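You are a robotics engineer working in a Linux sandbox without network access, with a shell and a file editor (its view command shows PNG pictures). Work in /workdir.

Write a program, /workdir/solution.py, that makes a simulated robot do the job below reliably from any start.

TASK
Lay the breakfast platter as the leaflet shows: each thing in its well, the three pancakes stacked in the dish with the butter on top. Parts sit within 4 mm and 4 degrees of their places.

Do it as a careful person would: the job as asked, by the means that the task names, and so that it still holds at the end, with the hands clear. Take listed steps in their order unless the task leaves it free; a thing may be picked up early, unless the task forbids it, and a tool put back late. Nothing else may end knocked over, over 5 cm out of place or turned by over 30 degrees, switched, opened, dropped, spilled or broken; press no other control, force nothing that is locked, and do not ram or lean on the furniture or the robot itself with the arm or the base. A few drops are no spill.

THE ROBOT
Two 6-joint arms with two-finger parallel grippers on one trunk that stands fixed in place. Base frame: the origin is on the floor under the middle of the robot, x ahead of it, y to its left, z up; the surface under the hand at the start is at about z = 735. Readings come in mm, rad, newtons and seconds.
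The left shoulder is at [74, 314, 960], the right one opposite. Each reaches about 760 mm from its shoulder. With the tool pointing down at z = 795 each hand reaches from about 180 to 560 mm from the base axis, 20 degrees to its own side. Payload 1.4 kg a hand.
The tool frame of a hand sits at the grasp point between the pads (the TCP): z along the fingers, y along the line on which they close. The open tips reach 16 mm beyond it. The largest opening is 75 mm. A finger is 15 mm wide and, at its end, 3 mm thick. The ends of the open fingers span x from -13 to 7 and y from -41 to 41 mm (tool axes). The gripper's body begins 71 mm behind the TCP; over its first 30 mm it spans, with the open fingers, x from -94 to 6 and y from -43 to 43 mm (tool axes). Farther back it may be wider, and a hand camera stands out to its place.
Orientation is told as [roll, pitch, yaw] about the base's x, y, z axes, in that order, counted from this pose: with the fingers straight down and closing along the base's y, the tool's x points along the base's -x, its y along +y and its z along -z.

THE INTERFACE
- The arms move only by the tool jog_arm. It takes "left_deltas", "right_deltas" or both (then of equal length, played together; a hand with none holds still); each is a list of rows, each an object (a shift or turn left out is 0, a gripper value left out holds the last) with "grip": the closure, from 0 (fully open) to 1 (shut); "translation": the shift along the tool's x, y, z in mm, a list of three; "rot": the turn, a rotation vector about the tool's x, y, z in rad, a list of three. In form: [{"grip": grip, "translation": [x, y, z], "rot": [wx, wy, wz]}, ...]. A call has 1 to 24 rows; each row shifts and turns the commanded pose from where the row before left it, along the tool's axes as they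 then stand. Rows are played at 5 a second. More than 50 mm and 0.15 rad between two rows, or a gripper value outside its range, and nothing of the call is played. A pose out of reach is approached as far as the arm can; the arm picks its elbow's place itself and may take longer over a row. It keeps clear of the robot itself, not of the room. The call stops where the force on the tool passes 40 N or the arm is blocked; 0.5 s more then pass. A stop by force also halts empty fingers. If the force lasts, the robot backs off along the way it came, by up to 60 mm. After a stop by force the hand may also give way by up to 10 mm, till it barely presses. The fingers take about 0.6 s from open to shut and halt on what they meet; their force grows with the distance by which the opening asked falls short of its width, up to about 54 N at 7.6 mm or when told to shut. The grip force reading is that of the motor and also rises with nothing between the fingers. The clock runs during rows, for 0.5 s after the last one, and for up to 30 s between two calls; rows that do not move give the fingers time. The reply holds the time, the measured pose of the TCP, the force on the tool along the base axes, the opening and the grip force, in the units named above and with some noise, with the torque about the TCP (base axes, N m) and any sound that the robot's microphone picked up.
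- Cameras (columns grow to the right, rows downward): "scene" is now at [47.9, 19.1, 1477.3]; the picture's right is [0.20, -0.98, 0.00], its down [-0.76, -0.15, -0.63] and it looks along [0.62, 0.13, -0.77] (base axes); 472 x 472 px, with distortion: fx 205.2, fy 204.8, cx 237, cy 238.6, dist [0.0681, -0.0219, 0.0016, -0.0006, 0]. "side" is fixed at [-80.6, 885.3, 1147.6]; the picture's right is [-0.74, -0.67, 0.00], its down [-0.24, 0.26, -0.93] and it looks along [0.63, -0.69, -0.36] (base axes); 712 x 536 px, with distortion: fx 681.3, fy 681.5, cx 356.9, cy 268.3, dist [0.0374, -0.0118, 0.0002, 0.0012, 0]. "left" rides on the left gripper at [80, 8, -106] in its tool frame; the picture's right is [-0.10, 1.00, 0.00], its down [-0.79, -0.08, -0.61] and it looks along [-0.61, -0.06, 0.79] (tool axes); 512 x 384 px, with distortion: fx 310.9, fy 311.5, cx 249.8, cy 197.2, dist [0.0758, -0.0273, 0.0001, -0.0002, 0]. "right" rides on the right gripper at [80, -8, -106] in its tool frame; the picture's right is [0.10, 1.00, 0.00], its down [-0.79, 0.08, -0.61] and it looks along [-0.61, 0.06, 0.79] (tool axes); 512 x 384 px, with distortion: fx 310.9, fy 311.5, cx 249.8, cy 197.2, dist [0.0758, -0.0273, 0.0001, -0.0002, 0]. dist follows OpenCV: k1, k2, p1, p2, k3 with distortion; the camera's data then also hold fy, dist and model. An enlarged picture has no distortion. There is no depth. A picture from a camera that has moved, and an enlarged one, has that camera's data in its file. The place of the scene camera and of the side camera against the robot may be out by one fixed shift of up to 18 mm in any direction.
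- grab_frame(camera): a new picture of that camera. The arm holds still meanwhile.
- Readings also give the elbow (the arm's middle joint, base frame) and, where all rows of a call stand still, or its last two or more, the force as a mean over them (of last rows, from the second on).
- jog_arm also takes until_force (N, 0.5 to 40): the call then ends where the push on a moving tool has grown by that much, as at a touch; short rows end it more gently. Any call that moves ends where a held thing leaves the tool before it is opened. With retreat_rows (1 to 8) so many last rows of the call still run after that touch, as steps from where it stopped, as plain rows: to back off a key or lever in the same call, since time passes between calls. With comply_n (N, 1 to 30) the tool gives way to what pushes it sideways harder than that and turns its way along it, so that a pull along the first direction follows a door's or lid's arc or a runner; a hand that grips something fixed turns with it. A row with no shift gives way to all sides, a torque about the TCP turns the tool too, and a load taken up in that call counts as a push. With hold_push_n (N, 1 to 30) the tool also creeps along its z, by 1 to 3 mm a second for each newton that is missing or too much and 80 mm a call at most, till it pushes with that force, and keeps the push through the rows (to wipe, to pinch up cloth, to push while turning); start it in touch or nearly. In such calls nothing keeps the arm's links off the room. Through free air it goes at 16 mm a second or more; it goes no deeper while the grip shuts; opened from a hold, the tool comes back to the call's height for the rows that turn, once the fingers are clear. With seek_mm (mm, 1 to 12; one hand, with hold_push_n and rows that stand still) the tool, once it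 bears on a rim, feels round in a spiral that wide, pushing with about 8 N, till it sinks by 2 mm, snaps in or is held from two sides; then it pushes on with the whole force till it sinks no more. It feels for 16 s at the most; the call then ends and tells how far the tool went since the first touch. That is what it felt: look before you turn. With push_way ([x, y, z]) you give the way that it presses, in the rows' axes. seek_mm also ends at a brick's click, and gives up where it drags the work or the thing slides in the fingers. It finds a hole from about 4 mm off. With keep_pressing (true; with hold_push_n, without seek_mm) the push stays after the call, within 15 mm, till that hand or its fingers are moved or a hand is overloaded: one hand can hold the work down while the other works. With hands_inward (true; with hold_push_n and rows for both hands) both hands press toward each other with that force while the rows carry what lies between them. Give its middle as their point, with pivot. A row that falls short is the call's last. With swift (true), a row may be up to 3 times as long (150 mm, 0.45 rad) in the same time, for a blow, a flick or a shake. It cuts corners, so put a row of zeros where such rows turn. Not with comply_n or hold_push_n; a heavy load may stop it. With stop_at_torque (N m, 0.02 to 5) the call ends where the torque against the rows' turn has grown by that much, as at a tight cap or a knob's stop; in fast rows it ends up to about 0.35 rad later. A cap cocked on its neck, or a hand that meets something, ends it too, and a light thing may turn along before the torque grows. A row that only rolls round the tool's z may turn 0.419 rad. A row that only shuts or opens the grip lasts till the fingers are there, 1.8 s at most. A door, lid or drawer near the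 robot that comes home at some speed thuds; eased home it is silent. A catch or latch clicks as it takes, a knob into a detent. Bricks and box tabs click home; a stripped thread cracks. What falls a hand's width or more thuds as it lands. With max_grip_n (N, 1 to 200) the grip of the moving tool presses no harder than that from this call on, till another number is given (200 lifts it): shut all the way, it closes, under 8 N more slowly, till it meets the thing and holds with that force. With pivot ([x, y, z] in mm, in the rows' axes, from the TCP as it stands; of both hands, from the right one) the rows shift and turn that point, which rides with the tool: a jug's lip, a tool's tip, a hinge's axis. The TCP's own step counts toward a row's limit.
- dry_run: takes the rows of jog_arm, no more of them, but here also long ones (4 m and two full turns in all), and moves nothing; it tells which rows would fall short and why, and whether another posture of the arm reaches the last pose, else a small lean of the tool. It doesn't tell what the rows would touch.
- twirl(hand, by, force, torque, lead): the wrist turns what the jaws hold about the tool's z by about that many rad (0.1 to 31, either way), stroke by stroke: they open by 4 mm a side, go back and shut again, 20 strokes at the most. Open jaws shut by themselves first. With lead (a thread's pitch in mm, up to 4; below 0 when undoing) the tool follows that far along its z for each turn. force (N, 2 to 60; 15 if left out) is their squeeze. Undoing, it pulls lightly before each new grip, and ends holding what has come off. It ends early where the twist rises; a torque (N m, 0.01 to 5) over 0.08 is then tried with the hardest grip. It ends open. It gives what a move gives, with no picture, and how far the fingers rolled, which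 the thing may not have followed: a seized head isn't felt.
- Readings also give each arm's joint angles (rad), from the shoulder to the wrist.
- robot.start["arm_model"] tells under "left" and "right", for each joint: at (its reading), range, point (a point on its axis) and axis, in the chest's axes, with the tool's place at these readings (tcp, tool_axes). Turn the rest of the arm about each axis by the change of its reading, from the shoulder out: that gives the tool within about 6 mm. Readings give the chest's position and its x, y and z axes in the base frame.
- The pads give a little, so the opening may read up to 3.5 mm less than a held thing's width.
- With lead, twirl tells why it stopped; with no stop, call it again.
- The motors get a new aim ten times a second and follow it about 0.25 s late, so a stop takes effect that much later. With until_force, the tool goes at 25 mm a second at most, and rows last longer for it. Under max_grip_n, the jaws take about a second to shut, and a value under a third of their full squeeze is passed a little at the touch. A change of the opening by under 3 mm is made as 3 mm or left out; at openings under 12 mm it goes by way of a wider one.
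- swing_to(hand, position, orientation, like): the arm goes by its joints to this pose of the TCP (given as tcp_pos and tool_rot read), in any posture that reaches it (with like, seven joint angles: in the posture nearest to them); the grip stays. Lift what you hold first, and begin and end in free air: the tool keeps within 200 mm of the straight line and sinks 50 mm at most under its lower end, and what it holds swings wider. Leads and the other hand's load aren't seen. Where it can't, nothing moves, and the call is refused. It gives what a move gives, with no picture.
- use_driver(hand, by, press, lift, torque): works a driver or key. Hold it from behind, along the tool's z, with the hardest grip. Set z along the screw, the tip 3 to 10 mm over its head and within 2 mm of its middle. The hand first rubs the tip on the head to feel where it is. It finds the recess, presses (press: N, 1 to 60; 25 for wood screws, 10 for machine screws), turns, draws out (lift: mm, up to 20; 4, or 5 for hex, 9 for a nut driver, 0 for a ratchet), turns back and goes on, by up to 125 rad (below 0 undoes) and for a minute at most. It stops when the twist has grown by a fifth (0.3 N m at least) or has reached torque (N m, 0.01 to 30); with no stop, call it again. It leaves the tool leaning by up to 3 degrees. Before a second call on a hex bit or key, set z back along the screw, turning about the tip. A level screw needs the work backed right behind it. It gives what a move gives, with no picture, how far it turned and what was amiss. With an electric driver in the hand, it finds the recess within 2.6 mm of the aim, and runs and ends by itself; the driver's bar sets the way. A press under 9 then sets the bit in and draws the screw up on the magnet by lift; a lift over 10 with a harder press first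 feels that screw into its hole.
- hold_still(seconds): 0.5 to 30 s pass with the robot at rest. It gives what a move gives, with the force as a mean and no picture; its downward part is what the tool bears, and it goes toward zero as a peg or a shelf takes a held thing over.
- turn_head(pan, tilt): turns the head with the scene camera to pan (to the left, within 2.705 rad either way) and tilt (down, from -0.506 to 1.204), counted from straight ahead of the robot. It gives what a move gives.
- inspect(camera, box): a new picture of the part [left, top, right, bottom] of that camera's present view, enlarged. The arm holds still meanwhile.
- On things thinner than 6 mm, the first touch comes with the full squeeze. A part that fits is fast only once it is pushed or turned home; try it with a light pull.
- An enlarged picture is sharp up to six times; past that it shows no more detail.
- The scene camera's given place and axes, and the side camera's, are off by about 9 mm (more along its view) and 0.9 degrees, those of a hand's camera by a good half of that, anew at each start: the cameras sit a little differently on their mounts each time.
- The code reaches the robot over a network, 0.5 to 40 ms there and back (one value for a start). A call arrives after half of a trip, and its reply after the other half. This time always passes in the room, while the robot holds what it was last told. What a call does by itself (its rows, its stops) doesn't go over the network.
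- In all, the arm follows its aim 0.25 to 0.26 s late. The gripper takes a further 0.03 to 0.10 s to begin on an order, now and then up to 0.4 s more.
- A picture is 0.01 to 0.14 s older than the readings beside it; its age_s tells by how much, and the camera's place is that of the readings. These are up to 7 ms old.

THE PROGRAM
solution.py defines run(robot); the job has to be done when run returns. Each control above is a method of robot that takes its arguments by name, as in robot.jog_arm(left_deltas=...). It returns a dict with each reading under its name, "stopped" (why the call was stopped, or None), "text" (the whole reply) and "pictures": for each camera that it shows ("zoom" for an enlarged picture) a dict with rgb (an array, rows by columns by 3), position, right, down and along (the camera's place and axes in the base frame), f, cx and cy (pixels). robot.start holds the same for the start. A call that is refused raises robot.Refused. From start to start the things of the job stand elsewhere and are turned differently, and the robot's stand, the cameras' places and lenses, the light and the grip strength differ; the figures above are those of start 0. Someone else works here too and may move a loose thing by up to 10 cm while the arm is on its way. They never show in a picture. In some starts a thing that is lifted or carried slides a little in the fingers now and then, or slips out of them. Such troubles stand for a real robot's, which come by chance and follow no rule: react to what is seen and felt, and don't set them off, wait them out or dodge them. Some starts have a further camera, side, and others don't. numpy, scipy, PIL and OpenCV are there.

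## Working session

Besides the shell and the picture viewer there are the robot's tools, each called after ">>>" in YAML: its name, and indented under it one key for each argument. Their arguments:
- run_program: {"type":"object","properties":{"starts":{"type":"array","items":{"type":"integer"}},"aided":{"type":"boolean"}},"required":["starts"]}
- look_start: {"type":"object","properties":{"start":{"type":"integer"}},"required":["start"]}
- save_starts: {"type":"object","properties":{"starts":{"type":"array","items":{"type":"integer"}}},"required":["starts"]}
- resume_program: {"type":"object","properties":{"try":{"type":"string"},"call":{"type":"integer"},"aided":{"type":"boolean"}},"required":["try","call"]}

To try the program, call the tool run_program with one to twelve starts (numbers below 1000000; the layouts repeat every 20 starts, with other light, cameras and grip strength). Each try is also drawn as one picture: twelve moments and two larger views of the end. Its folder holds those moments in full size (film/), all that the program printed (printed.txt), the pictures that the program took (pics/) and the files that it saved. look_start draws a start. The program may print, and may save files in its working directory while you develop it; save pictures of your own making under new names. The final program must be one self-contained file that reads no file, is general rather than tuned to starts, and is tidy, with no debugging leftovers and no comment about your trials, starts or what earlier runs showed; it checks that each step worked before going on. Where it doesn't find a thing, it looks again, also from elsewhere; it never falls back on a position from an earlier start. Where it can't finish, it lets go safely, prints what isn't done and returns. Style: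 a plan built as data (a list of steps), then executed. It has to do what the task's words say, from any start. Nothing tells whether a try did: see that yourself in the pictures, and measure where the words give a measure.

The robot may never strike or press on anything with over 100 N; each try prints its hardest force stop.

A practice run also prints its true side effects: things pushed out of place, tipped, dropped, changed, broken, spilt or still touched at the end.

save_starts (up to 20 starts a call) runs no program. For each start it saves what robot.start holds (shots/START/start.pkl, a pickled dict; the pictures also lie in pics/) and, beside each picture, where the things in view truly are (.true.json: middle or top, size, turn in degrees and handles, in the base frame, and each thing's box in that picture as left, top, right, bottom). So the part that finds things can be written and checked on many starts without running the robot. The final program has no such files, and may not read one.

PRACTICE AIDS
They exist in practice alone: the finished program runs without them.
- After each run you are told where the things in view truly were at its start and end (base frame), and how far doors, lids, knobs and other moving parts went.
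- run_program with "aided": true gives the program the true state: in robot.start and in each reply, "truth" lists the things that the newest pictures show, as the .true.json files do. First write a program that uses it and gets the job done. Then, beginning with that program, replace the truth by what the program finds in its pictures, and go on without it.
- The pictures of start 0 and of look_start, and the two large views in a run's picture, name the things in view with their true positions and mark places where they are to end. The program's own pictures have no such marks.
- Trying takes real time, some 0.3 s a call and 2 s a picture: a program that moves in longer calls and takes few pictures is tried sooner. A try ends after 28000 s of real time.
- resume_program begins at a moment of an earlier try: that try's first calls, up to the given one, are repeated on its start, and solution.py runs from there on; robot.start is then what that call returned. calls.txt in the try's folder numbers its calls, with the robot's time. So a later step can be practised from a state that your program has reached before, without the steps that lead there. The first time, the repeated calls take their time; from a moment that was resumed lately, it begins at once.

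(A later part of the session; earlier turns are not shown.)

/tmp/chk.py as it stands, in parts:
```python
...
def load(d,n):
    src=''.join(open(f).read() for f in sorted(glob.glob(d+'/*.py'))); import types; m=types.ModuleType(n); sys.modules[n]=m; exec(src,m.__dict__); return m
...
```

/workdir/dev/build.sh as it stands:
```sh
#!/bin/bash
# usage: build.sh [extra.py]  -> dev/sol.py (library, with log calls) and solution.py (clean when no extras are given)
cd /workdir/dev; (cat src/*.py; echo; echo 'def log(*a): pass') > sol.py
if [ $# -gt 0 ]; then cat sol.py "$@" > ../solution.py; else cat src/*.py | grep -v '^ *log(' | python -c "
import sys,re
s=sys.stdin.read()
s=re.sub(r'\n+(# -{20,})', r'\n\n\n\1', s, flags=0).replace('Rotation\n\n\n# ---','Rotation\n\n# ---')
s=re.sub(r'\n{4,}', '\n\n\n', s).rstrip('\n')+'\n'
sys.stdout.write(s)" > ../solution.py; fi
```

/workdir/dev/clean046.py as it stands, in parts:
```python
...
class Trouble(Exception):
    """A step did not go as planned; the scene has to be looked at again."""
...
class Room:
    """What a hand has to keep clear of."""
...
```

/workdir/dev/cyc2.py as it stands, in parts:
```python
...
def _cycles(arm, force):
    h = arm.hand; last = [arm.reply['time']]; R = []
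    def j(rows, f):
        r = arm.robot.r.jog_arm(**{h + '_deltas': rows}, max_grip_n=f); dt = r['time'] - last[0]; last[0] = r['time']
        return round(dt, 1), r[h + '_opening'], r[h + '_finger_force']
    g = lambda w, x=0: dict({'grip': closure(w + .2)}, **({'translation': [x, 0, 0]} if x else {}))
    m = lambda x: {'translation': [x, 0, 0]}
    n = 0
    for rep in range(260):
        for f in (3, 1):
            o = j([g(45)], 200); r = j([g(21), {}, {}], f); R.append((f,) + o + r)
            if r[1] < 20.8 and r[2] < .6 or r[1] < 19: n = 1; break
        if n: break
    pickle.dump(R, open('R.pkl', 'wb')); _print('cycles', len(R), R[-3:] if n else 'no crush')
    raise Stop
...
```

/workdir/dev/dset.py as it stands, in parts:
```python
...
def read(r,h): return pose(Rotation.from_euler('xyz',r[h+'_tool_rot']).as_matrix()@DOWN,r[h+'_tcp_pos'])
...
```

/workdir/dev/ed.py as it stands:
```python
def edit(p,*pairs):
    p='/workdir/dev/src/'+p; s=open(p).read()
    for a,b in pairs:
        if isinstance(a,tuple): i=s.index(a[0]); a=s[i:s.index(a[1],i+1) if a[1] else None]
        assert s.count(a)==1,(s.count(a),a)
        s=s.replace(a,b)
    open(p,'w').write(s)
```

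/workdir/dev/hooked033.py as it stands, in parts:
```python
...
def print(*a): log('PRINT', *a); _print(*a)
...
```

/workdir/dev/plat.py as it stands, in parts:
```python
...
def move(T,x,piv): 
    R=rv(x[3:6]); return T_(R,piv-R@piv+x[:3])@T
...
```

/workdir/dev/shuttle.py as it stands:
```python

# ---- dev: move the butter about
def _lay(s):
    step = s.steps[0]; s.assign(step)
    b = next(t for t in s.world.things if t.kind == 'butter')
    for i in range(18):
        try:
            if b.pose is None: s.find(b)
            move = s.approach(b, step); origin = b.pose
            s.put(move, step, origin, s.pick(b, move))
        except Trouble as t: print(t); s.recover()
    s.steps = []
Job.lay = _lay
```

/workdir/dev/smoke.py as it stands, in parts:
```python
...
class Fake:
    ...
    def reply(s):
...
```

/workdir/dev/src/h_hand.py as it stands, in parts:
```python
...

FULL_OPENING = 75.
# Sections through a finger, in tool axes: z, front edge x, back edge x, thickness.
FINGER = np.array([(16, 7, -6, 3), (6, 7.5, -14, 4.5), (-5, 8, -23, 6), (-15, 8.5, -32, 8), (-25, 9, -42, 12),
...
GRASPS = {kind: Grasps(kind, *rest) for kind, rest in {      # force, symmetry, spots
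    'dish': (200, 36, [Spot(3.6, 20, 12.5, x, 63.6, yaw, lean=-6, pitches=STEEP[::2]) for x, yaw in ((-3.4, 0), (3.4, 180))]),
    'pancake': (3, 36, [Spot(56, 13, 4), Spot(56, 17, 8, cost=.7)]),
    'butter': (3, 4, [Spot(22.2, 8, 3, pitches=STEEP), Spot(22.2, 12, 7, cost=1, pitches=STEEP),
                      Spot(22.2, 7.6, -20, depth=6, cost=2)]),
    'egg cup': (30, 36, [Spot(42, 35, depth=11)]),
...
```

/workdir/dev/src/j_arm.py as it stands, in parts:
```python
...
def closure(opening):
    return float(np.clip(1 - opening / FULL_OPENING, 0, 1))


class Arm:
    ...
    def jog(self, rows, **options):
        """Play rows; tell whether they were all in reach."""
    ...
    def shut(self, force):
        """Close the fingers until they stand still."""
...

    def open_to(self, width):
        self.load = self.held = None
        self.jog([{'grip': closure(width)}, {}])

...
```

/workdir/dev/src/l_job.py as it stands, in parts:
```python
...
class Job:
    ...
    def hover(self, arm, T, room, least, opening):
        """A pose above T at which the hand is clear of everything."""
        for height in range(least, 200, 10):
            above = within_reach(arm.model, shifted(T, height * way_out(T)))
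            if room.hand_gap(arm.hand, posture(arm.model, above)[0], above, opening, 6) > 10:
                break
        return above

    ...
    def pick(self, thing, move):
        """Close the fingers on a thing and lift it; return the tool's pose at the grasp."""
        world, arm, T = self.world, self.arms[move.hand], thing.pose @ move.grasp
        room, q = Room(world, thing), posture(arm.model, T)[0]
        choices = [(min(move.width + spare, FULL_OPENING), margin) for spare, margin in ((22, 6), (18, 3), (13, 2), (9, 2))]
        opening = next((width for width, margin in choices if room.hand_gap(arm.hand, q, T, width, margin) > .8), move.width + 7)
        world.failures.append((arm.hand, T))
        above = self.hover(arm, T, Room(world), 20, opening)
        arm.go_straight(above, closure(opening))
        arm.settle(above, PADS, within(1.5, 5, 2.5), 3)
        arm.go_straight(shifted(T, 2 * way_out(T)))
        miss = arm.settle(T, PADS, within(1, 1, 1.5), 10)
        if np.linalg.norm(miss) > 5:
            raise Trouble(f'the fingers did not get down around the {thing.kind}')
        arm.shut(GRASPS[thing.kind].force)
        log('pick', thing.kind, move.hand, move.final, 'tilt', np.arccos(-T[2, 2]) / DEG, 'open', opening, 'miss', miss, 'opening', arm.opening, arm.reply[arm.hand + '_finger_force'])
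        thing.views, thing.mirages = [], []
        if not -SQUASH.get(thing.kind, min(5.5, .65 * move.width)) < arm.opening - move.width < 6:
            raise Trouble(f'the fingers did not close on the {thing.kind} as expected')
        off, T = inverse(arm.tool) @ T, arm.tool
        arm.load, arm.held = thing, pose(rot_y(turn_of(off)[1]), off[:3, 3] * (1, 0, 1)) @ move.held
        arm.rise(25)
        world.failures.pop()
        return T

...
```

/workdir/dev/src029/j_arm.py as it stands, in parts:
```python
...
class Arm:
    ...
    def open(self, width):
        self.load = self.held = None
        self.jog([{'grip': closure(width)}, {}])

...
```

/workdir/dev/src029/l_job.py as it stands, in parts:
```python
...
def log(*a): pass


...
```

>>> run_program:
  starts: [134,106,86,101,109]

```text
start 134: the program ran to its end; ended at 568 s after 281 calls; force stops 0; side effects: breakfast butter broken; picture: runs/050_start134/film.png
truly, at the start (base frame, mm): breakfast platter middle [365.0, 25.0, 742.0], turned -90.0 degrees; blue pancake dish middle [460.0, 418.0, 756.0], turned -29.0 degrees; mini pancake middle [308.0, 429.0, 755.0], turned -90.0 degrees; mini pancake middle [252.0, 318.0, 755.0], turned 63.0 degrees; mini pancake middle [197.0, 431.0, 755.0], turned 103.0 degrees; butter cube middle [200.0, 250.0, 750.0], turned -172.0 degrees; white egg cup middle [377.0, 270.0, 762.0], turned -90.0 degrees; boiled egg middle [537.0, 235.0, 755.0], turned 110.0 degrees; blue coffee cup middle [466.0, -245.0, 772.0], turned -122.0 degrees; corked syrup cruet middle [342.0, -417.0, 788.0], turned 111.0 degrees; white jam pot middle [463.0, -424.0, 763.0], turned -157.0 degrees; jam pot lid middle [244.0, -415.0, 756.0], turned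 -1.0 degrees; rolled red napkin middle [319.0, -211.0, 759.0], turned 89.0 degrees; dessert fork middle [320.0, -281.0, 751.0], turned -88.0 degrees; egg spoon middle [287.0, -330.0, 751.0], turned -94.0 degrees; green prep board middle [350.0, -304.0, 739.0], turned -92.0 degrees
truly, at the end (base frame, mm): breakfast platter middle [365.0, 25.0, 742.0], turned -90.0 degrees; blue pancake dish middle [460.0, 418.0, 756.0], turned -29.0 degrees; mini pancake middle [308.0, 429.0, 755.0], turned -90.0 degrees; mini pancake middle [252.0, 318.0, 755.0], turned 63.0 degrees; mini pancake middle [197.0, 431.0, 755.0], turned 103.0 degrees; butter cube middle [197.0, 246.0, 750.0], turned -173.0 degrees; white egg cup middle [377.0, 270.0, 762.0], turned -90.0 degrees; boiled egg middle [537.0, 235.0, 755.0], turned 110.0 degrees; blue coffee cup middle [466.0, -245.0, 772.0], turned -122.0 degrees; corked syrup cruet middle [342.0, -417.0, 788.0], turned 111.0 degrees; white jam pot middle [463.0, -424.0, 763.0], turned -157.0 degrees; jam pot lid middle [244.0, -415.0, 756.0], turned -1.0 degrees; rolled red napkin middle [319.0, -211.0, 759.0], turned 89.0 degrees; dessert fork middle [320.0, -281.0, 751.0], turned -88.0 degrees; egg spoon middle [287.0, -330.0, 751.0], turned -94.0 degrees; green prep board middle [345.0, 354.0, 746.0], turned -90.0 degrees
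cycles 102 [(1, 0.9, 45.0, 0.1, 2.5, 21.4, 2.3), (3, 0.9, 45.3, 0.0, 2.3, 20.8, 1.5), (1, 0.9, 45.0, 0.0, 2.6, 19.8, 0.0)]

start 106: the program ran to its end; ended at 430 s after 209 calls; force stops 0; side effects: breakfast butter broken; picture: runs/050_start106/film.png
truly, at the start (base frame, mm): breakfast platter middle [465.0, -25.0, 742.0], turned -90.0 degrees; blue pancake dish middle [601.0, 408.0, 756.0], turned 72.0 degrees; mini pancake middle [414.0, 379.0, 755.0], turned -93.0 degrees; mini pancake middle [400.0, 246.0, 755.0], turned 88.0 degrees; mini pancake middle [295.0, 219.0, 755.0], turned 85.0 degrees; butter cube middle [485.0, 366.0, 750.0], turned 164.0 degrees; white egg cup middle [476.0, 217.0, 762.0], turned -93.0 degrees; boiled egg middle [562.0, 219.0, 774.0], turned -93.0 degrees; blue coffee cup middle [600.0, -291.0, 772.0], turned 16.0 degrees; corked syrup cruet middle [567.0, -373.0, 788.0], turned -90.0 degrees; white jam pot middle [546.0, -450.0, 763.0], turned 120.0 degrees; jam pot lid middle [393.0, -454.0, 756.0], turned -25.0 degrees; rolled red napkin middle [399.0, -242.0, 759.0], turned 92.0 degrees; dessert fork middle [429.0, -299.0, 751.0], turned 87.0 degrees; egg spoon middle [383.0, -381.0, 751.0], turned -92.0 degrees; pump collar middle [560.0, 564.0, 744.0], turned -90.0 degrees
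truly, at the end (base frame, mm): breakfast platter middle [465.0, -25.0, 742.0], turned -90.0 degrees; blue pancake dish middle [601.0, 408.0, 756.0], turned 72.0 degrees; mini pancake middle [414.0, 379.0, 755.0], turned -93.0 degrees; mini pancake middle [400.0, 246.0, 755.0], turned 88.0 degrees; mini pancake middle [295.0, 219.0, 755.0], turned 85.0 degrees; butter cube middle [484.0, 367.0, 750.0], turned 164.0 degrees; white egg cup middle [476.0, 217.0, 762.0], turned -93.0 degrees; boiled egg middle [562.0, 219.0, 774.0], turned -93.0 degrees; blue coffee cup middle [600.0, -291.0, 772.0], turned 16.0 degrees; corked syrup cruet middle [567.0, -373.0, 788.0], turned -90.0 degrees; white jam pot middle [546.0, -450.0, 763.0], turned 120.0 degrees; jam pot lid middle [393.0, -454.0, 756.0], turned -25.0 degrees; rolled red napkin middle [399.0, -242.0, 759.0], turned 92.0 degrees; dessert fork middle [429.0, -299.0, 751.0], turned 87.0 degrees; egg spoon middle [383.0, -381.0, 751.0], turned -92.0 degrees; green prep board middle [448.0, 303.0, 746.0], turned -93.0 degrees
cycles 66 [(1, 1.0, 45.2, 0.1, 2.5, 21.4, 1.1), (3, 1.0, 45.6, 0.1, 3.0, 21.8, 0.0), (1, 1.0, 45.7, 0.1, 2.5, 20.7, 0.1)]

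start 86: the program ran to its end; ended at 975 s after 527 calls; force stops 0; side effects: breakfast butter broken; picture: runs/050_start86/film.png
truly, at the start (base frame, mm): breakfast platter middle [465.0, -25.0, 742.0], turned -90.0 degrees; blue pancake dish middle [601.0, 408.0, 756.0], turned 72.0 degrees; mini pancake middle [414.0, 379.0, 755.0], turned -93.0 degrees; mini pancake middle [400.0, 246.0, 755.0], turned 88.0 degrees; mini pancake middle [295.0, 219.0, 755.0], turned 85.0 degrees; butter cube middle [485.0, 366.0, 750.0], turned 164.0 degrees; white egg cup middle [476.0, 217.0, 762.0], turned -93.0 degrees; boiled egg middle [562.0, 219.0, 774.0], turned -93.0 degrees; blue coffee cup middle [600.0, -291.0, 772.0], turned 16.0 degrees; corked syrup cruet middle [567.0, -373.0, 788.0], turned -90.0 degrees; white jam pot middle [546.0, -450.0, 763.0], turned 120.0 degrees; jam pot lid middle [393.0, -454.0, 756.0], turned -25.0 degrees; rolled red napkin middle [399.0, -242.0, 759.0], turned 92.0 degrees; dessert fork middle [429.0, -299.0, 751.0], turned 87.0 degrees; egg spoon middle [383.0, -381.0, 751.0], turned -92.0 degrees; green prep board middle [448.0, 303.0, 746.0], turned -93.0 degrees
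truly, at the end (base frame, mm): breakfast platter middle [465.0, -25.0, 742.0], turned -90.0 degrees; blue pancake dish middle [601.0, 408.0, 756.0], turned 72.0 degrees; mini pancake middle [414.0, 379.0, 755.0], turned -93.0 degrees; mini pancake middle [400.0, 246.0, 755.0], turned 88.0 degrees; mini pancake middle [296.0, 219.0, 755.0], turned 85.0 degrees; butter cube middle [485.0, 365.0, 750.0], turned 164.0 degrees; white egg cup middle [476.0, 217.0, 762.0], turned -93.0 degrees; boiled egg middle [562.0, 219.0, 774.0], turned -93.0 degrees; blue coffee cup middle [600.0, -291.0, 772.0], turned 16.0 degrees; corked syrup cruet middle [567.0, -373.0, 788.0], turned -90.0 degrees; white jam pot middle [546.0, -450.0, 763.0], turned 120.0 degrees; jam pot lid middle [393.0, -454.0, 756.0], turned -25.0 degrees; rolled red napkin middle [399.0, -242.0, 759.0], turned 92.0 degrees; dessert fork middle [429.0, -299.0, 751.0], turned 87.0 degrees; egg spoon middle [383.0, -381.0, 751.0], turned -92.0 degrees; green prep board middle [448.0, 303.0, 746.0], turned -93.0 degrees
cycles 226 [(1, 0.9, 45.2, 0.1, 2.5, 21.5, 1.4), (3, 0.9, 45.5, 0.0, 2.9, 21.5, 0.0), (1, 0.9, 45.5, 0.1, 2.5, 20.6, 0.1)]

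start 101: the program ran to its end; ended at 582 s after 299 calls; force stops 0; side effects: breakfast butter broken; picture: runs/050_start101/film.png
truly, at the start (base frame, mm): breakfast platter middle [415.0, 25.0, 742.0], turned -90.0 degrees; blue pancake dish middle [497.0, 385.0, 756.0], turned -48.0 degrees; mini pancake middle [347.0, 433.0, 755.0], turned -93.0 degrees; mini pancake middle [335.0, 341.0, 755.0], turned -23.0 degrees; mini pancake middle [261.0, 487.0, 754.0], turned -85.0 degrees; butter cube middle [246.0, 271.0, 750.0], turned 105.0 degrees; white egg cup middle [431.0, 251.0, 762.0], turned 62.0 degrees; boiled egg middle [340.0, 221.0, 763.0], turned 46.0 degrees; blue coffee cup middle [515.0, -236.0, 772.0], turned -122.0 degrees; corked syrup cruet middle [391.0, -386.0, 788.0], turned 31.0 degrees; white jam pot middle [547.0, -413.0, 763.0], turned -60.0 degrees; jam pot lid middle [322.0, -392.0, 756.0], turned 85.0 degrees; rolled red napkin middle [341.0, -206.0, 759.0], turned -92.0 degrees; dessert fork middle [339.0, -266.0, 751.0], turned -90.0 degrees; egg spoon middle [337.0, -322.0, 751.0], turned -94.0 degrees; green prep board middle [381.0, 357.0, 746.0], turned -93.0 degrees
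truly, at the end (base frame, mm): breakfast platter middle [415.0, 25.0, 742.0], turned -90.0 degrees; blue pancake dish middle [497.0, 385.0, 756.0], turned -48.0 degrees; mini pancake middle [347.0, 433.0, 755.0], turned -93.0 degrees; mini pancake middle [335.0, 341.0, 755.0], turned -23.0 degrees; mini pancake middle [261.0, 489.0, 754.0], turned -85.0 degrees; butter cube middle [246.0, 272.0, 750.0], turned 104.0 degrees; white egg cup middle [431.0, 251.0, 762.0], turned 62.0 degrees; boiled egg middle [340.0, 221.0, 763.0], turned 43.0 degrees; blue coffee cup middle [515.0, -236.0, 772.0], turned -122.0 degrees; corked syrup cruet middle [391.0, -386.0, 788.0], turned 31.0 degrees; white jam pot middle [547.0, -413.0, 763.0], turned -60.0 degrees; jam pot lid middle [322.0, -392.0, 756.0], turned 85.0 degrees; rolled red napkin middle [341.0, -206.0, 759.0], turned -92.0 degrees; dessert fork middle [339.0, -266.0, 751.0], turned -90.0 degrees; egg spoon middle [337.0, -322.0, 751.0], turned -94.0 degrees; green prep board middle [381.0, 357.0, 746.0], turned -93.0 degrees
cycles 111 [(3, 0.9, 45.5, 0.0, 3.1, 21.4, 0.1), (1, 0.9, 45.5, 0.1, 2.5, 21.4, 0.0), (3, 0.9, 45.5, 0.1, 2.5, 20.5, 0.1)]

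start 109: the program ran to its end; ended at 386 s after 186 calls; force stops 0; side effects: breakfast butter broken; picture: runs/050_start109/film.png
truly, at the start (base frame, mm): breakfast platter middle [406.0, -32.0, 742.0], turned -91.0 degrees; blue pancake dish middle [480.0, 434.0, 755.0], turned -152.0 degrees; mini pancake middle [351.0, 377.0, 755.0], turned -89.0 degrees; mini pancake middle [345.0, 231.0, 755.0], turned 123.0 degrees; mini pancake middle [263.0, 362.0, 755.0], turned 51.0 degrees; butter cube middle [251.0, 203.0, 750.0], turned -27.0 degrees; white egg cup middle [535.0, 195.0, 762.0], turned -97.0 degrees; boiled egg middle [436.0, 276.0, 770.0], turned -176.0 degrees; blue coffee cup middle [511.0, -291.0, 772.0], turned -121.0 degrees; corked syrup cruet middle [626.0, -416.0, 756.0], turned -89.0 degrees; white jam pot middle [488.0, -394.0, 763.0], turned 174.0 degrees; jam pot lid middle [399.0, -456.0, 756.0], turned 157.0 degrees; rolled red napkin middle [336.0, -263.0, 759.0], turned -91.0 degrees; dessert fork middle [335.0, -323.0, 751.0], turned -89.0 degrees; egg spoon middle [334.0, -379.0, 751.0], turned -93.0 degrees; green prep board middle [397.0, -352.0, 739.0], turned -91.0 degrees
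truly, at the end (base frame, mm): breakfast platter middle [406.0, -32.0, 742.0], turned -91.0 degrees; blue pancake dish middle [480.0, 435.0, 755.0], turned -152.0 degrees; mini pancake middle [351.0, 377.0, 755.0], turned -89.0 degrees; mini pancake middle [345.0, 231.0, 755.0], turned 123.0 degrees; mini pancake middle [263.0, 362.0, 755.0], turned 51.0 degrees; butter cube middle [253.0, 201.0, 750.0], turned -27.0 degrees; white egg cup middle [535.0, 195.0, 762.0], turned -97.0 degrees; boiled egg middle [436.0, 276.0, 770.0], turned -176.0 degrees; blue coffee cup middle [511.0, -291.0, 772.0], turned -121.0 degrees; corked syrup cruet middle [626.0, -416.0, 756.0], turned -89.0 degrees; white jam pot middle [488.0, -394.0, 763.0], turned 174.0 degrees; jam pot lid middle [399.0, -456.0, 756.0], turned 157.0 degrees; rolled red napkin middle [336.0, -263.0, 759.0], turned -91.0 degrees; dessert fork middle [335.0, -323.0, 751.0], turned -89.0 degrees; egg spoon middle [334.0, -379.0, 751.0], turned -93.0 degrees; green prep board middle [389.0, 303.0, 746.0], turned -89.0 degrees
cycles 58 [(1, 0.9, 45.3, 0.0, 2.4, 21.6, 1.0), (3, 0.9, 45.6, 0.1, 2.9, 21.0, 0.0), (1, 0.9, 45.0, 0.2, 2.6, 20.1, 0.0)]
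```

```bash
cd /workdir; cp dev/clean046.py solution.py; python - <<'EOF'
import pickle,numpy as np,collections,glob
for f in (3,1):
    c=collections.Counter(); long=[]
    for run in sorted(glob.glob('runs/050_*/R.pkl')):
        R=pickle.load(open(run,'rb'))
        for i,r in enumerate(R):
            if r[0]==f:
                c[r[4]]+=1
                if r[4]>=2.7: long.append((run[14:17],i,len(R))+r[4:])
    print(f,sorted(c.items())); print(long)
R=pickle.load(open('runs/050_start134/R.pkl','rb'))
print(' '.join('%d:%.1f:%.1f/%.1f'%(r[0],r[4],r[5],r[6]) for r in R[-24:]))
EOF
```

```text
3 [(2.1, 1), (2.2, 2), (2.3, 43), (2.4, 16), (2.5, 171), (2.6, 43), (2.7, 1), (2.8, 1), (2.9, 2), (3.0, 1), (3.1, 1)]
[('101', 108, 111, 3.1, 21.4, 0.1), ('106', 64, 66, 3.0, 21.8, 0.0), ('109', 56, 58, 2.9, 21.0, 0.0), ('134', 42, 102, 2.8, 20.1, 8.6), ('86/', 220, 226, 2.7, 20.9, 4.6), ('86/', 224, 226, 2.9, 21.5, 0.0)]
1 [(2.3, 38), (2.4, 12), (2.5, 183), (2.6, 41), (2.7, 5), (2.8, 2)]
[('101', 59, 111, 2.7, 21.1, 2.9), ('106', 59, 66, 2.7, 21.1, 3.5), ('106', 61, 66, 2.8, 20.9, 3.7), ('86/', 3, 226, 2.7, 21.2, 2.5), ('86/', 57, 226, 2.7, 22.0, 2.1), ('86/', 77, 226, 2.7, 20.9, 4.0), ('86/', 171, 226, 2.8, 20.9, 4.3)]
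3:2.5:20.8/5.3 1:2.5:20.8/5.7 3:2.5:20.8/6.1 1:2.5:21.1/3.3 3:2.5:21.1/4.4 1:2.5:20.8/5.0 3:2.3:21.4/3.2 1:2.6:21.1/4.3 3:2.3:21.4/1.9 1:2.5:21.1/4.3 3:2.6:20.8/4.9 1:2.5:20.8/5.4 3:2.3:21.4/2.3 1:2.6:21.1/3.3 3:2.5:20.8/5.3 1:2.5:20.8/5.2 3:2.4:21.4/2.9 1:2.5:21.1/4.0 3:2.5:20.8/5.1 1:2.6:21.4/3.0 3:2.5:21.1/4.4 1:2.5:21.4/2.3 3:2.3:20.8/1.5 1:2.6:19.8/0.0
```

```bash
cd /workdir; sed -i 's/for f in (3, 1):/for f in (1, 1):/; s/range(260)/range(250)/' dev/cyc2.py; bash dev/build.sh hook.py cyc2.py
```

```text
(no output)
```

>>> run_program:
  starts: [134,106,101,109]

```text
start 134: the program ran to its end; ended at 491 s after 239 calls; force stops 0; side effects: breakfast butter broken; picture: runs/051_start134/film.png
truly, at the start (base frame, mm): breakfast platter middle [365.0, 25.0, 742.0], turned -90.0 degrees; blue pancake dish middle [460.0, 418.0, 756.0], turned -29.0 degrees; mini pancake middle [308.0, 429.0, 755.0], turned -90.0 degrees; mini pancake middle [252.0, 318.0, 755.0], turned 63.0 degrees; mini pancake middle [197.0, 431.0, 755.0], turned 103.0 degrees; butter cube middle [200.0, 250.0, 750.0], turned -172.0 degrees; white egg cup middle [377.0, 270.0, 762.0], turned -90.0 degrees; boiled egg middle [537.0, 235.0, 755.0], turned 110.0 degrees; blue coffee cup middle [466.0, -245.0, 772.0], turned -122.0 degrees; corked syrup cruet middle [342.0, -417.0, 788.0], turned 111.0 degrees; white jam pot middle [463.0, -424.0, 763.0], turned -157.0 degrees; jam pot lid middle [244.0, -415.0, 756.0], turned -1.0 degrees; rolled red napkin middle [319.0, -211.0, 759.0], turned 89.0 degrees; dessert fork middle [320.0, -281.0, 751.0], turned -88.0 degrees; egg spoon middle [287.0, -330.0, 751.0], turned -94.0 degrees; green prep board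 middle [350.0, -304.0, 739.0], turned -92.0 degrees
truly, at the end (base frame, mm): breakfast platter middle [365.0, 25.0, 742.0], turned -90.0 degrees; blue pancake dish middle [460.0, 418.0, 756.0], turned -29.0 degrees; mini pancake middle [308.0, 429.0, 755.0], turned -90.0 degrees; mini pancake middle [252.0, 318.0, 755.0], turned 63.0 degrees; mini pancake middle [197.0, 431.0, 755.0], turned 103.0 degrees; butter cube middle [198.0, 250.0, 750.0], turned -171.0 degrees; white egg cup middle [377.0, 270.0, 762.0], turned -90.0 degrees; boiled egg middle [537.0, 235.0, 755.0], turned 110.0 degrees; blue coffee cup middle [466.0, -245.0, 772.0], turned -122.0 degrees; corked syrup cruet middle [342.0, -417.0, 788.0], turned 111.0 degrees; white jam pot middle [463.0, -424.0, 763.0], turned -157.0 degrees; jam pot lid middle [244.0, -415.0, 756.0], turned -1.0 degrees; rolled red napkin middle [319.0, -211.0, 759.0], turned 89.0 degrees; dessert fork middle [320.0, -281.0, 751.0], turned -88.0 degrees; egg spoon middle [287.0, -330.0, 751.0], turned -94.0 degrees; green prep board middle [345.0, 354.0, 746.0], turned -90.0 degrees
cycles 82 [(1, 1.0, 45.3, 0.1, 2.3, 21.4, 1.3), (1, 0.9, 45.6, 0.0, 2.5, 21.7, 1.3), (1, 0.9, 45.6, 0.1, 2.3, 18.6, 6.5)]

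start 106: the program ran to its end; ended at 1935 s after 1074 calls; force stops 0; side effects: breakfast butter is still touched; picture: runs/051_start106/film.png
truly, at the start (base frame, mm): breakfast platter middle [465.0, -25.0, 742.0], turned -90.0 degrees; blue pancake dish middle [601.0, 408.0, 756.0], turned 72.0 degrees; mini pancake middle [414.0, 379.0, 755.0], turned -93.0 degrees; mini pancake middle [400.0, 246.0, 755.0], turned 88.0 degrees; mini pancake middle [295.0, 219.0, 755.0], turned 85.0 degrees; butter cube middle [485.0, 366.0, 750.0], turned 164.0 degrees; white egg cup middle [476.0, 217.0, 762.0], turned -93.0 degrees; boiled egg middle [562.0, 219.0, 774.0], turned -93.0 degrees; blue coffee cup middle [600.0, -291.0, 772.0], turned 16.0 degrees; corked syrup cruet middle [567.0, -373.0, 788.0], turned -90.0 degrees; white jam pot middle [546.0, -450.0, 763.0], turned 120.0 degrees; jam pot lid middle [393.0, -454.0, 756.0], turned -25.0 degrees; rolled red napkin middle [399.0, -242.0, 759.0], turned 92.0 degrees; dessert fork middle [429.0, -299.0, 751.0], turned 87.0 degrees; egg spoon middle [383.0, -381.0, 751.0], turned -92.0 degrees; pump collar middle [560.0, 564.0, 744.0], turned -90.0 degrees
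truly, at the end (base frame, mm): breakfast platter middle [465.0, -25.0, 742.0], turned -90.0 degrees; blue pancake dish middle [601.0, 408.0, 756.0], turned 72.0 degrees; mini pancake middle [415.0, 379.0, 755.0], turned -93.0 degrees; mini pancake middle [400.0, 246.0, 755.0], turned 88.0 degrees; mini pancake middle [296.0, 219.0, 755.0], turned 85.0 degrees; butter cube middle [487.0, 364.0, 750.0], turned 164.0 degrees; white egg cup middle [476.0, 217.0, 762.0], turned -93.0 degrees; boiled egg middle [562.0, 219.0, 774.0], turned -93.0 degrees; blue coffee cup middle [600.0, -291.0, 772.0], turned 16.0 degrees; corked syrup cruet middle [567.0, -373.0, 788.0], turned -90.0 degrees; white jam pot middle [546.0, -450.0, 763.0], turned 120.0 degrees; jam pot lid middle [393.0, -454.0, 756.0], turned -25.0 degrees; rolled red napkin middle [399.0, -242.0, 759.0], turned 92.0 degrees; dessert fork middle [429.0, -299.0, 751.0], turned 87.0 degrees; egg spoon middle [383.0, -381.0, 751.0], turned -92.0 degrees; green prep board middle [448.0, 303.0, 746.0], turned -93.0 degrees
cycles 500 no crush

start 101: the program ran to its end; ended at 1893 s after 1073 calls; force stops 0; side effects: breakfast butter is still touched; picture: runs/051_start101/film.png
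truly, at the start (base frame, mm): breakfast platter middle [415.0, 25.0, 742.0], turned -90.0 degrees; blue pancake dish middle [497.0, 385.0, 756.0], turned -48.0 degrees; mini pancake middle [347.0, 433.0, 755.0], turned -93.0 degrees; mini pancake middle [335.0, 341.0, 755.0], turned -23.0 degrees; mini pancake middle [261.0, 487.0, 754.0], turned -85.0 degrees; butter cube middle [246.0, 271.0, 750.0], turned 105.0 degrees; white egg cup middle [431.0, 251.0, 762.0], turned 62.0 degrees; boiled egg middle [340.0, 221.0, 763.0], turned 46.0 degrees; blue coffee cup middle [515.0, -236.0, 772.0], turned -122.0 degrees; corked syrup cruet middle [391.0, -386.0, 788.0], turned 31.0 degrees; white jam pot middle [547.0, -413.0, 763.0], turned -60.0 degrees; jam pot lid middle [322.0, -392.0, 756.0], turned 85.0 degrees; rolled red napkin middle [341.0, -206.0, 759.0], turned -92.0 degrees; dessert fork middle [339.0, -266.0, 751.0], turned -90.0 degrees; egg spoon middle [337.0, -322.0, 751.0], turned -94.0 degrees; green prep board middle [381.0, 357.0, 746.0], turned -93.0 degrees
truly, at the end (base frame, mm): breakfast platter middle [415.0, 24.0, 742.0], turned -90.0 degrees; blue pancake dish middle [497.0, 385.0, 756.0], turned -48.0 degrees; mini pancake middle [347.0, 434.0, 755.0], turned -93.0 degrees; mini pancake middle [335.0, 342.0, 755.0], turned -23.0 degrees; mini pancake middle [262.0, 492.0, 753.0], turned -84.0 degrees; butter cube middle [249.0, 274.0, 750.0], turned 104.0 degrees; white egg cup middle [431.0, 251.0, 762.0], turned 62.0 degrees; boiled egg middle [340.0, 220.0, 762.0], turned 36.0 degrees; blue coffee cup middle [515.0, -236.0, 772.0], turned -122.0 degrees; corked syrup cruet middle [391.0, -386.0, 788.0], turned 31.0 degrees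; white jam pot middle [547.0, -413.0, 763.0], turned -60.0 degrees; jam pot lid middle [322.0, -392.0, 756.0], turned 85.0 degrees; rolled red napkin middle [341.0, -206.0, 759.0], turned -92.0 degrees; dessert fork middle [339.0, -266.0, 751.0], turned -90.0 degrees; egg spoon middle [337.0, -322.0, 751.0], turned -94.0 degrees; green prep board middle [381.0, 358.0, 746.0], turned -93.0 degrees
cycles 500 no crush

start 109: the program ran to its end; ended at 1896 s after 1069 calls; force stops 0; side effects: breakfast butter is still touched; picture: runs/051_start109/film.png
truly, at the start (base frame, mm): breakfast platter middle [406.0, -32.0, 742.0], turned -91.0 degrees; blue pancake dish middle [480.0, 434.0, 755.0], turned -152.0 degrees; mini pancake middle [351.0, 377.0, 755.0], turned -89.0 degrees; mini pancake middle [345.0, 231.0, 755.0], turned 123.0 degrees; mini pancake middle [263.0, 362.0, 755.0], turned 51.0 degrees; butter cube middle [251.0, 203.0, 750.0], turned -27.0 degrees; white egg cup middle [535.0, 195.0, 762.0], turned -97.0 degrees; boiled egg middle [436.0, 276.0, 770.0], turned -176.0 degrees; blue coffee cup middle [511.0, -291.0, 772.0], turned -121.0 degrees; corked syrup cruet middle [626.0, -416.0, 756.0], turned -89.0 degrees; white jam pot middle [488.0, -394.0, 763.0], turned 174.0 degrees; jam pot lid middle [399.0, -456.0, 756.0], turned 157.0 degrees; rolled red napkin middle [336.0, -263.0, 759.0], turned -91.0 degrees; dessert fork middle [335.0, -323.0, 751.0], turned -89.0 degrees; egg spoon middle [334.0, -379.0, 751.0], turned -93.0 degrees; green prep board middle [397.0, -352.0, 739.0], turned -91.0 degrees
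truly, at the end (base frame, mm): breakfast platter middle [406.0, -32.0, 742.0], turned -91.0 degrees; blue pancake dish middle [480.0, 438.0, 755.0], turned -152.0 degrees; mini pancake middle [351.0, 376.0, 755.0], turned -90.0 degrees; mini pancake middle [345.0, 231.0, 755.0], turned 123.0 degrees; mini pancake middle [263.0, 362.0, 755.0], turned 50.0 degrees; butter cube middle [249.0, 187.0, 751.0], turned -30.0 degrees; white egg cup middle [534.0, 195.0, 762.0], turned -98.0 degrees; boiled egg middle [436.0, 276.0, 770.0], turned -176.0 degrees; blue coffee cup middle [511.0, -291.0, 772.0], turned -121.0 degrees; corked syrup cruet middle [626.0, -416.0, 756.0], turned -89.0 degrees; white jam pot middle [488.0, -394.0, 763.0], turned 174.0 degrees; jam pot lid middle [399.0, -456.0, 756.0], turned 157.0 degrees; rolled red napkin middle [336.0, -263.0, 759.0], turned -91.0 degrees; dessert fork middle [335.0, -323.0, 751.0], turned -89.0 degrees; egg spoon middle [334.0, -379.0, 751.0], turned -93.0 degrees; green prep board middle [389.0, 303.0, 746.0], turned -90.0 degrees
cycles 500 no crush
```

```bash
cd /workdir; cp dev/clean046.py solution.py; python - <<'EOF'
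import pickle,numpy as np,glob
for run in sorted(glob.glob('runs/051_*/R.pkl')):
    R=np.array(pickle.load(open(run,'rb')))
    print(run[14:17],len(R),'opening',np.percentile(R[:,5],[0,5,50,95,100]),'force',np.percentile(R[:,6],[0,2,10,30,50,90,100]).round(1),'<1.5: %.2f'%(R[:,6]<1.5).mean())
EOF
cd dev; cat > /tmp/e1.py <<'EOF'
import sys; sys.path.insert(0,'/workdir/dev')
from ed import edit
edit('j_arm.py', ("    def open_to(self, width):", '''    def prime(self, aim, opening):
        """A gentle grip closes in steps: set the fingers near an opening, a whole number of steps from an aim, and return it."""
        opening = aim + GRIP_STEP * round((opening - aim) / GRIP_STEP)
        self.jog([{'grip': closure(opening)}], max_grip_n=200)
        return opening

    def pinch(self, aim, force):
        """Close on a thing that one step too many would crush: to an aim just within it, and anew if the fingers hardly bear."""
        for attempt in range(10):
            self.jog([{'grip': closure(aim)}, {}, {}], max_grip_n=force)
            self.load_width = self.opening
            log('pinch', aim, self.opening, self.reply[self.hand + '_finger_force'])
            if self.reply[self.hand + '_finger_force'] > 1.5:
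                return
            aim -= .7 * (attempt > 1)
            self.prime(aim, aim + 3 * GRIP_STEP)
        raise Trouble('the fingers find nothing to hold')

    def open_to(self, width):'''))
edit('l_job.py', ('''        arm.shut(GRASPS[thing.kind].force)
''', '''        if thing.kind in BITES:
            arm.pinch(move.width - BITES[thing.kind], GRASPS[thing.kind].force)
        else:
            arm.shut(GRASPS[thing.kind].force)
'''), ('''        world.failures.append((arm.hand, T))
        above = self.hover(arm, T, Room(world), 20, opening)
''', '''        if thing.kind in BITES:
            opening = arm.prime(move.width - BITES[thing.kind], opening)
        world.failures.append((arm.hand, T))
        above = self.hover(arm, T, Room(world), 20, opening)
'''))
edit('h_hand.py', ("'butter': (3, 4,", "'butter': (1, 4,"), ("FULL_OPENING = 75.\n", "FULL_OPENING, GRIP_STEP = 75., 3.\n"))
EOF
python /tmp/e1.py; tail -5 src/c_parts.py
```

```text
101 500 opening [19.5 20.5 21.1 21.8 21.8] force [ 0.   0.   0.1  1.2  2.1  4.5 10.1] <1.5: 0.37
106 500 opening [20.2 20.6 21.1 21.8 21.9] force [0.2 0.9 1.8 2.6 3.5 5.1 7.3] <1.5: 0.05
109 500 opening [20.7 20.7 21.3 21.9 21.9] force [0.1 0.7 1.  1.6 2.3 4.4 5.6] <1.5: 0.24
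134 82 opening [18.6  20.12 21.4  21.7  21.7 ] force [ 0.3  0.5  0.7  1.5  2.   4.5 10.9] <1.5: 0.29
RIVALS = {'fork': 'spoon', 'spoon': 'fork'}                         # kinds that look much alike
BOXES = ('butter', 'fork', 'spoon')                                 # kinds that can rest on any of six faces
BEARS = {'dish': set(LOOKS) - {'cup'}, 'pancake': {'butter'}}       # what is searched for on top of each kind
SQUASH = {'pancake': 17}                                            # how far soft food gives between the pads
```

```bash
cd /workdir/dev; python - <<'EOF'
p='src/c_parts.py'; s=open(p).read()
a="SQUASH = {'pancake': 17}                                            # how far soft food gives between the pads\n"
assert a in s
s=s.replace(a,a+"BITES = {'butter': 1.}                                              # how far the pads may press into food that keeps a dent\n")
open(p,'w').write(s)
EOF
sed -i 's/range(18)/range(10)/' shuttle.py; bash build.sh; awk 'length>130' ../solution.py; diff clean046.py ../solution.py; cp ../solution.py clean052.py; bash build.sh hook.py shuttle.py
```

```text
277a278
> BITES = {'butter': 1.}                                              # how far the pads may press into food that keeps a dent
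1204c1205
< FULL_OPENING = 75.
---
> FULL_OPENING, GRIP_STEP = 75., 3.
1302c1303
<     'butter': (3, 4, [Spot(22.2, 8, 3, pitches=STEEP), Spot(22.2, 12, 7, cost=1, pitches=STEEP),
---
>     'butter': (1, 4, [Spot(22.2, 8, 3, pitches=STEEP), Spot(22.2, 12, 7, cost=1, pitches=STEEP),
1804a1806,1822
>     def prime(self, aim, opening):
>         """A gentle grip closes in steps: set the fingers near an opening, a whole number of steps from an aim, and return it."""
>         opening = aim + GRIP_STEP * round((opening - aim) / GRIP_STEP)
>         self.jog([{'grip': closure(opening)}], max_grip_n=200)
>         return opening
> 
>     def pinch(self, aim, force):
>         """Close on a thing that one step too many would crush: to an aim just within it, and anew if the fingers hardly bear."""
>         for attempt in range(10):
>             self.jog([{'grip': closure(aim)}, {}, {}], max_grip_n=force)
>             self.load_width = self.opening
>             if self.reply[self.hand + '_finger_force'] > 1.5:
>                 return
>             aim -= .7 * (attempt > 1)
>             self.prime(aim, aim + 3 * GRIP_STEP)
>         raise Trouble('the fingers find nothing to hold')
> 
2200a2219,2220
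>         if thing.kind in BITES:
>             opening = arm.prime(move.width - BITES[thing.kind], opening)
2209c2229,2232
<         arm.shut(GRASPS[thing.kind].force)
---
>         if thing.kind in BITES:
>             arm.pinch(move.width - BITES[thing.kind], GRASPS[thing.kind].force)
>         else:
>             arm.shut(GRASPS[thing.kind].force)
```

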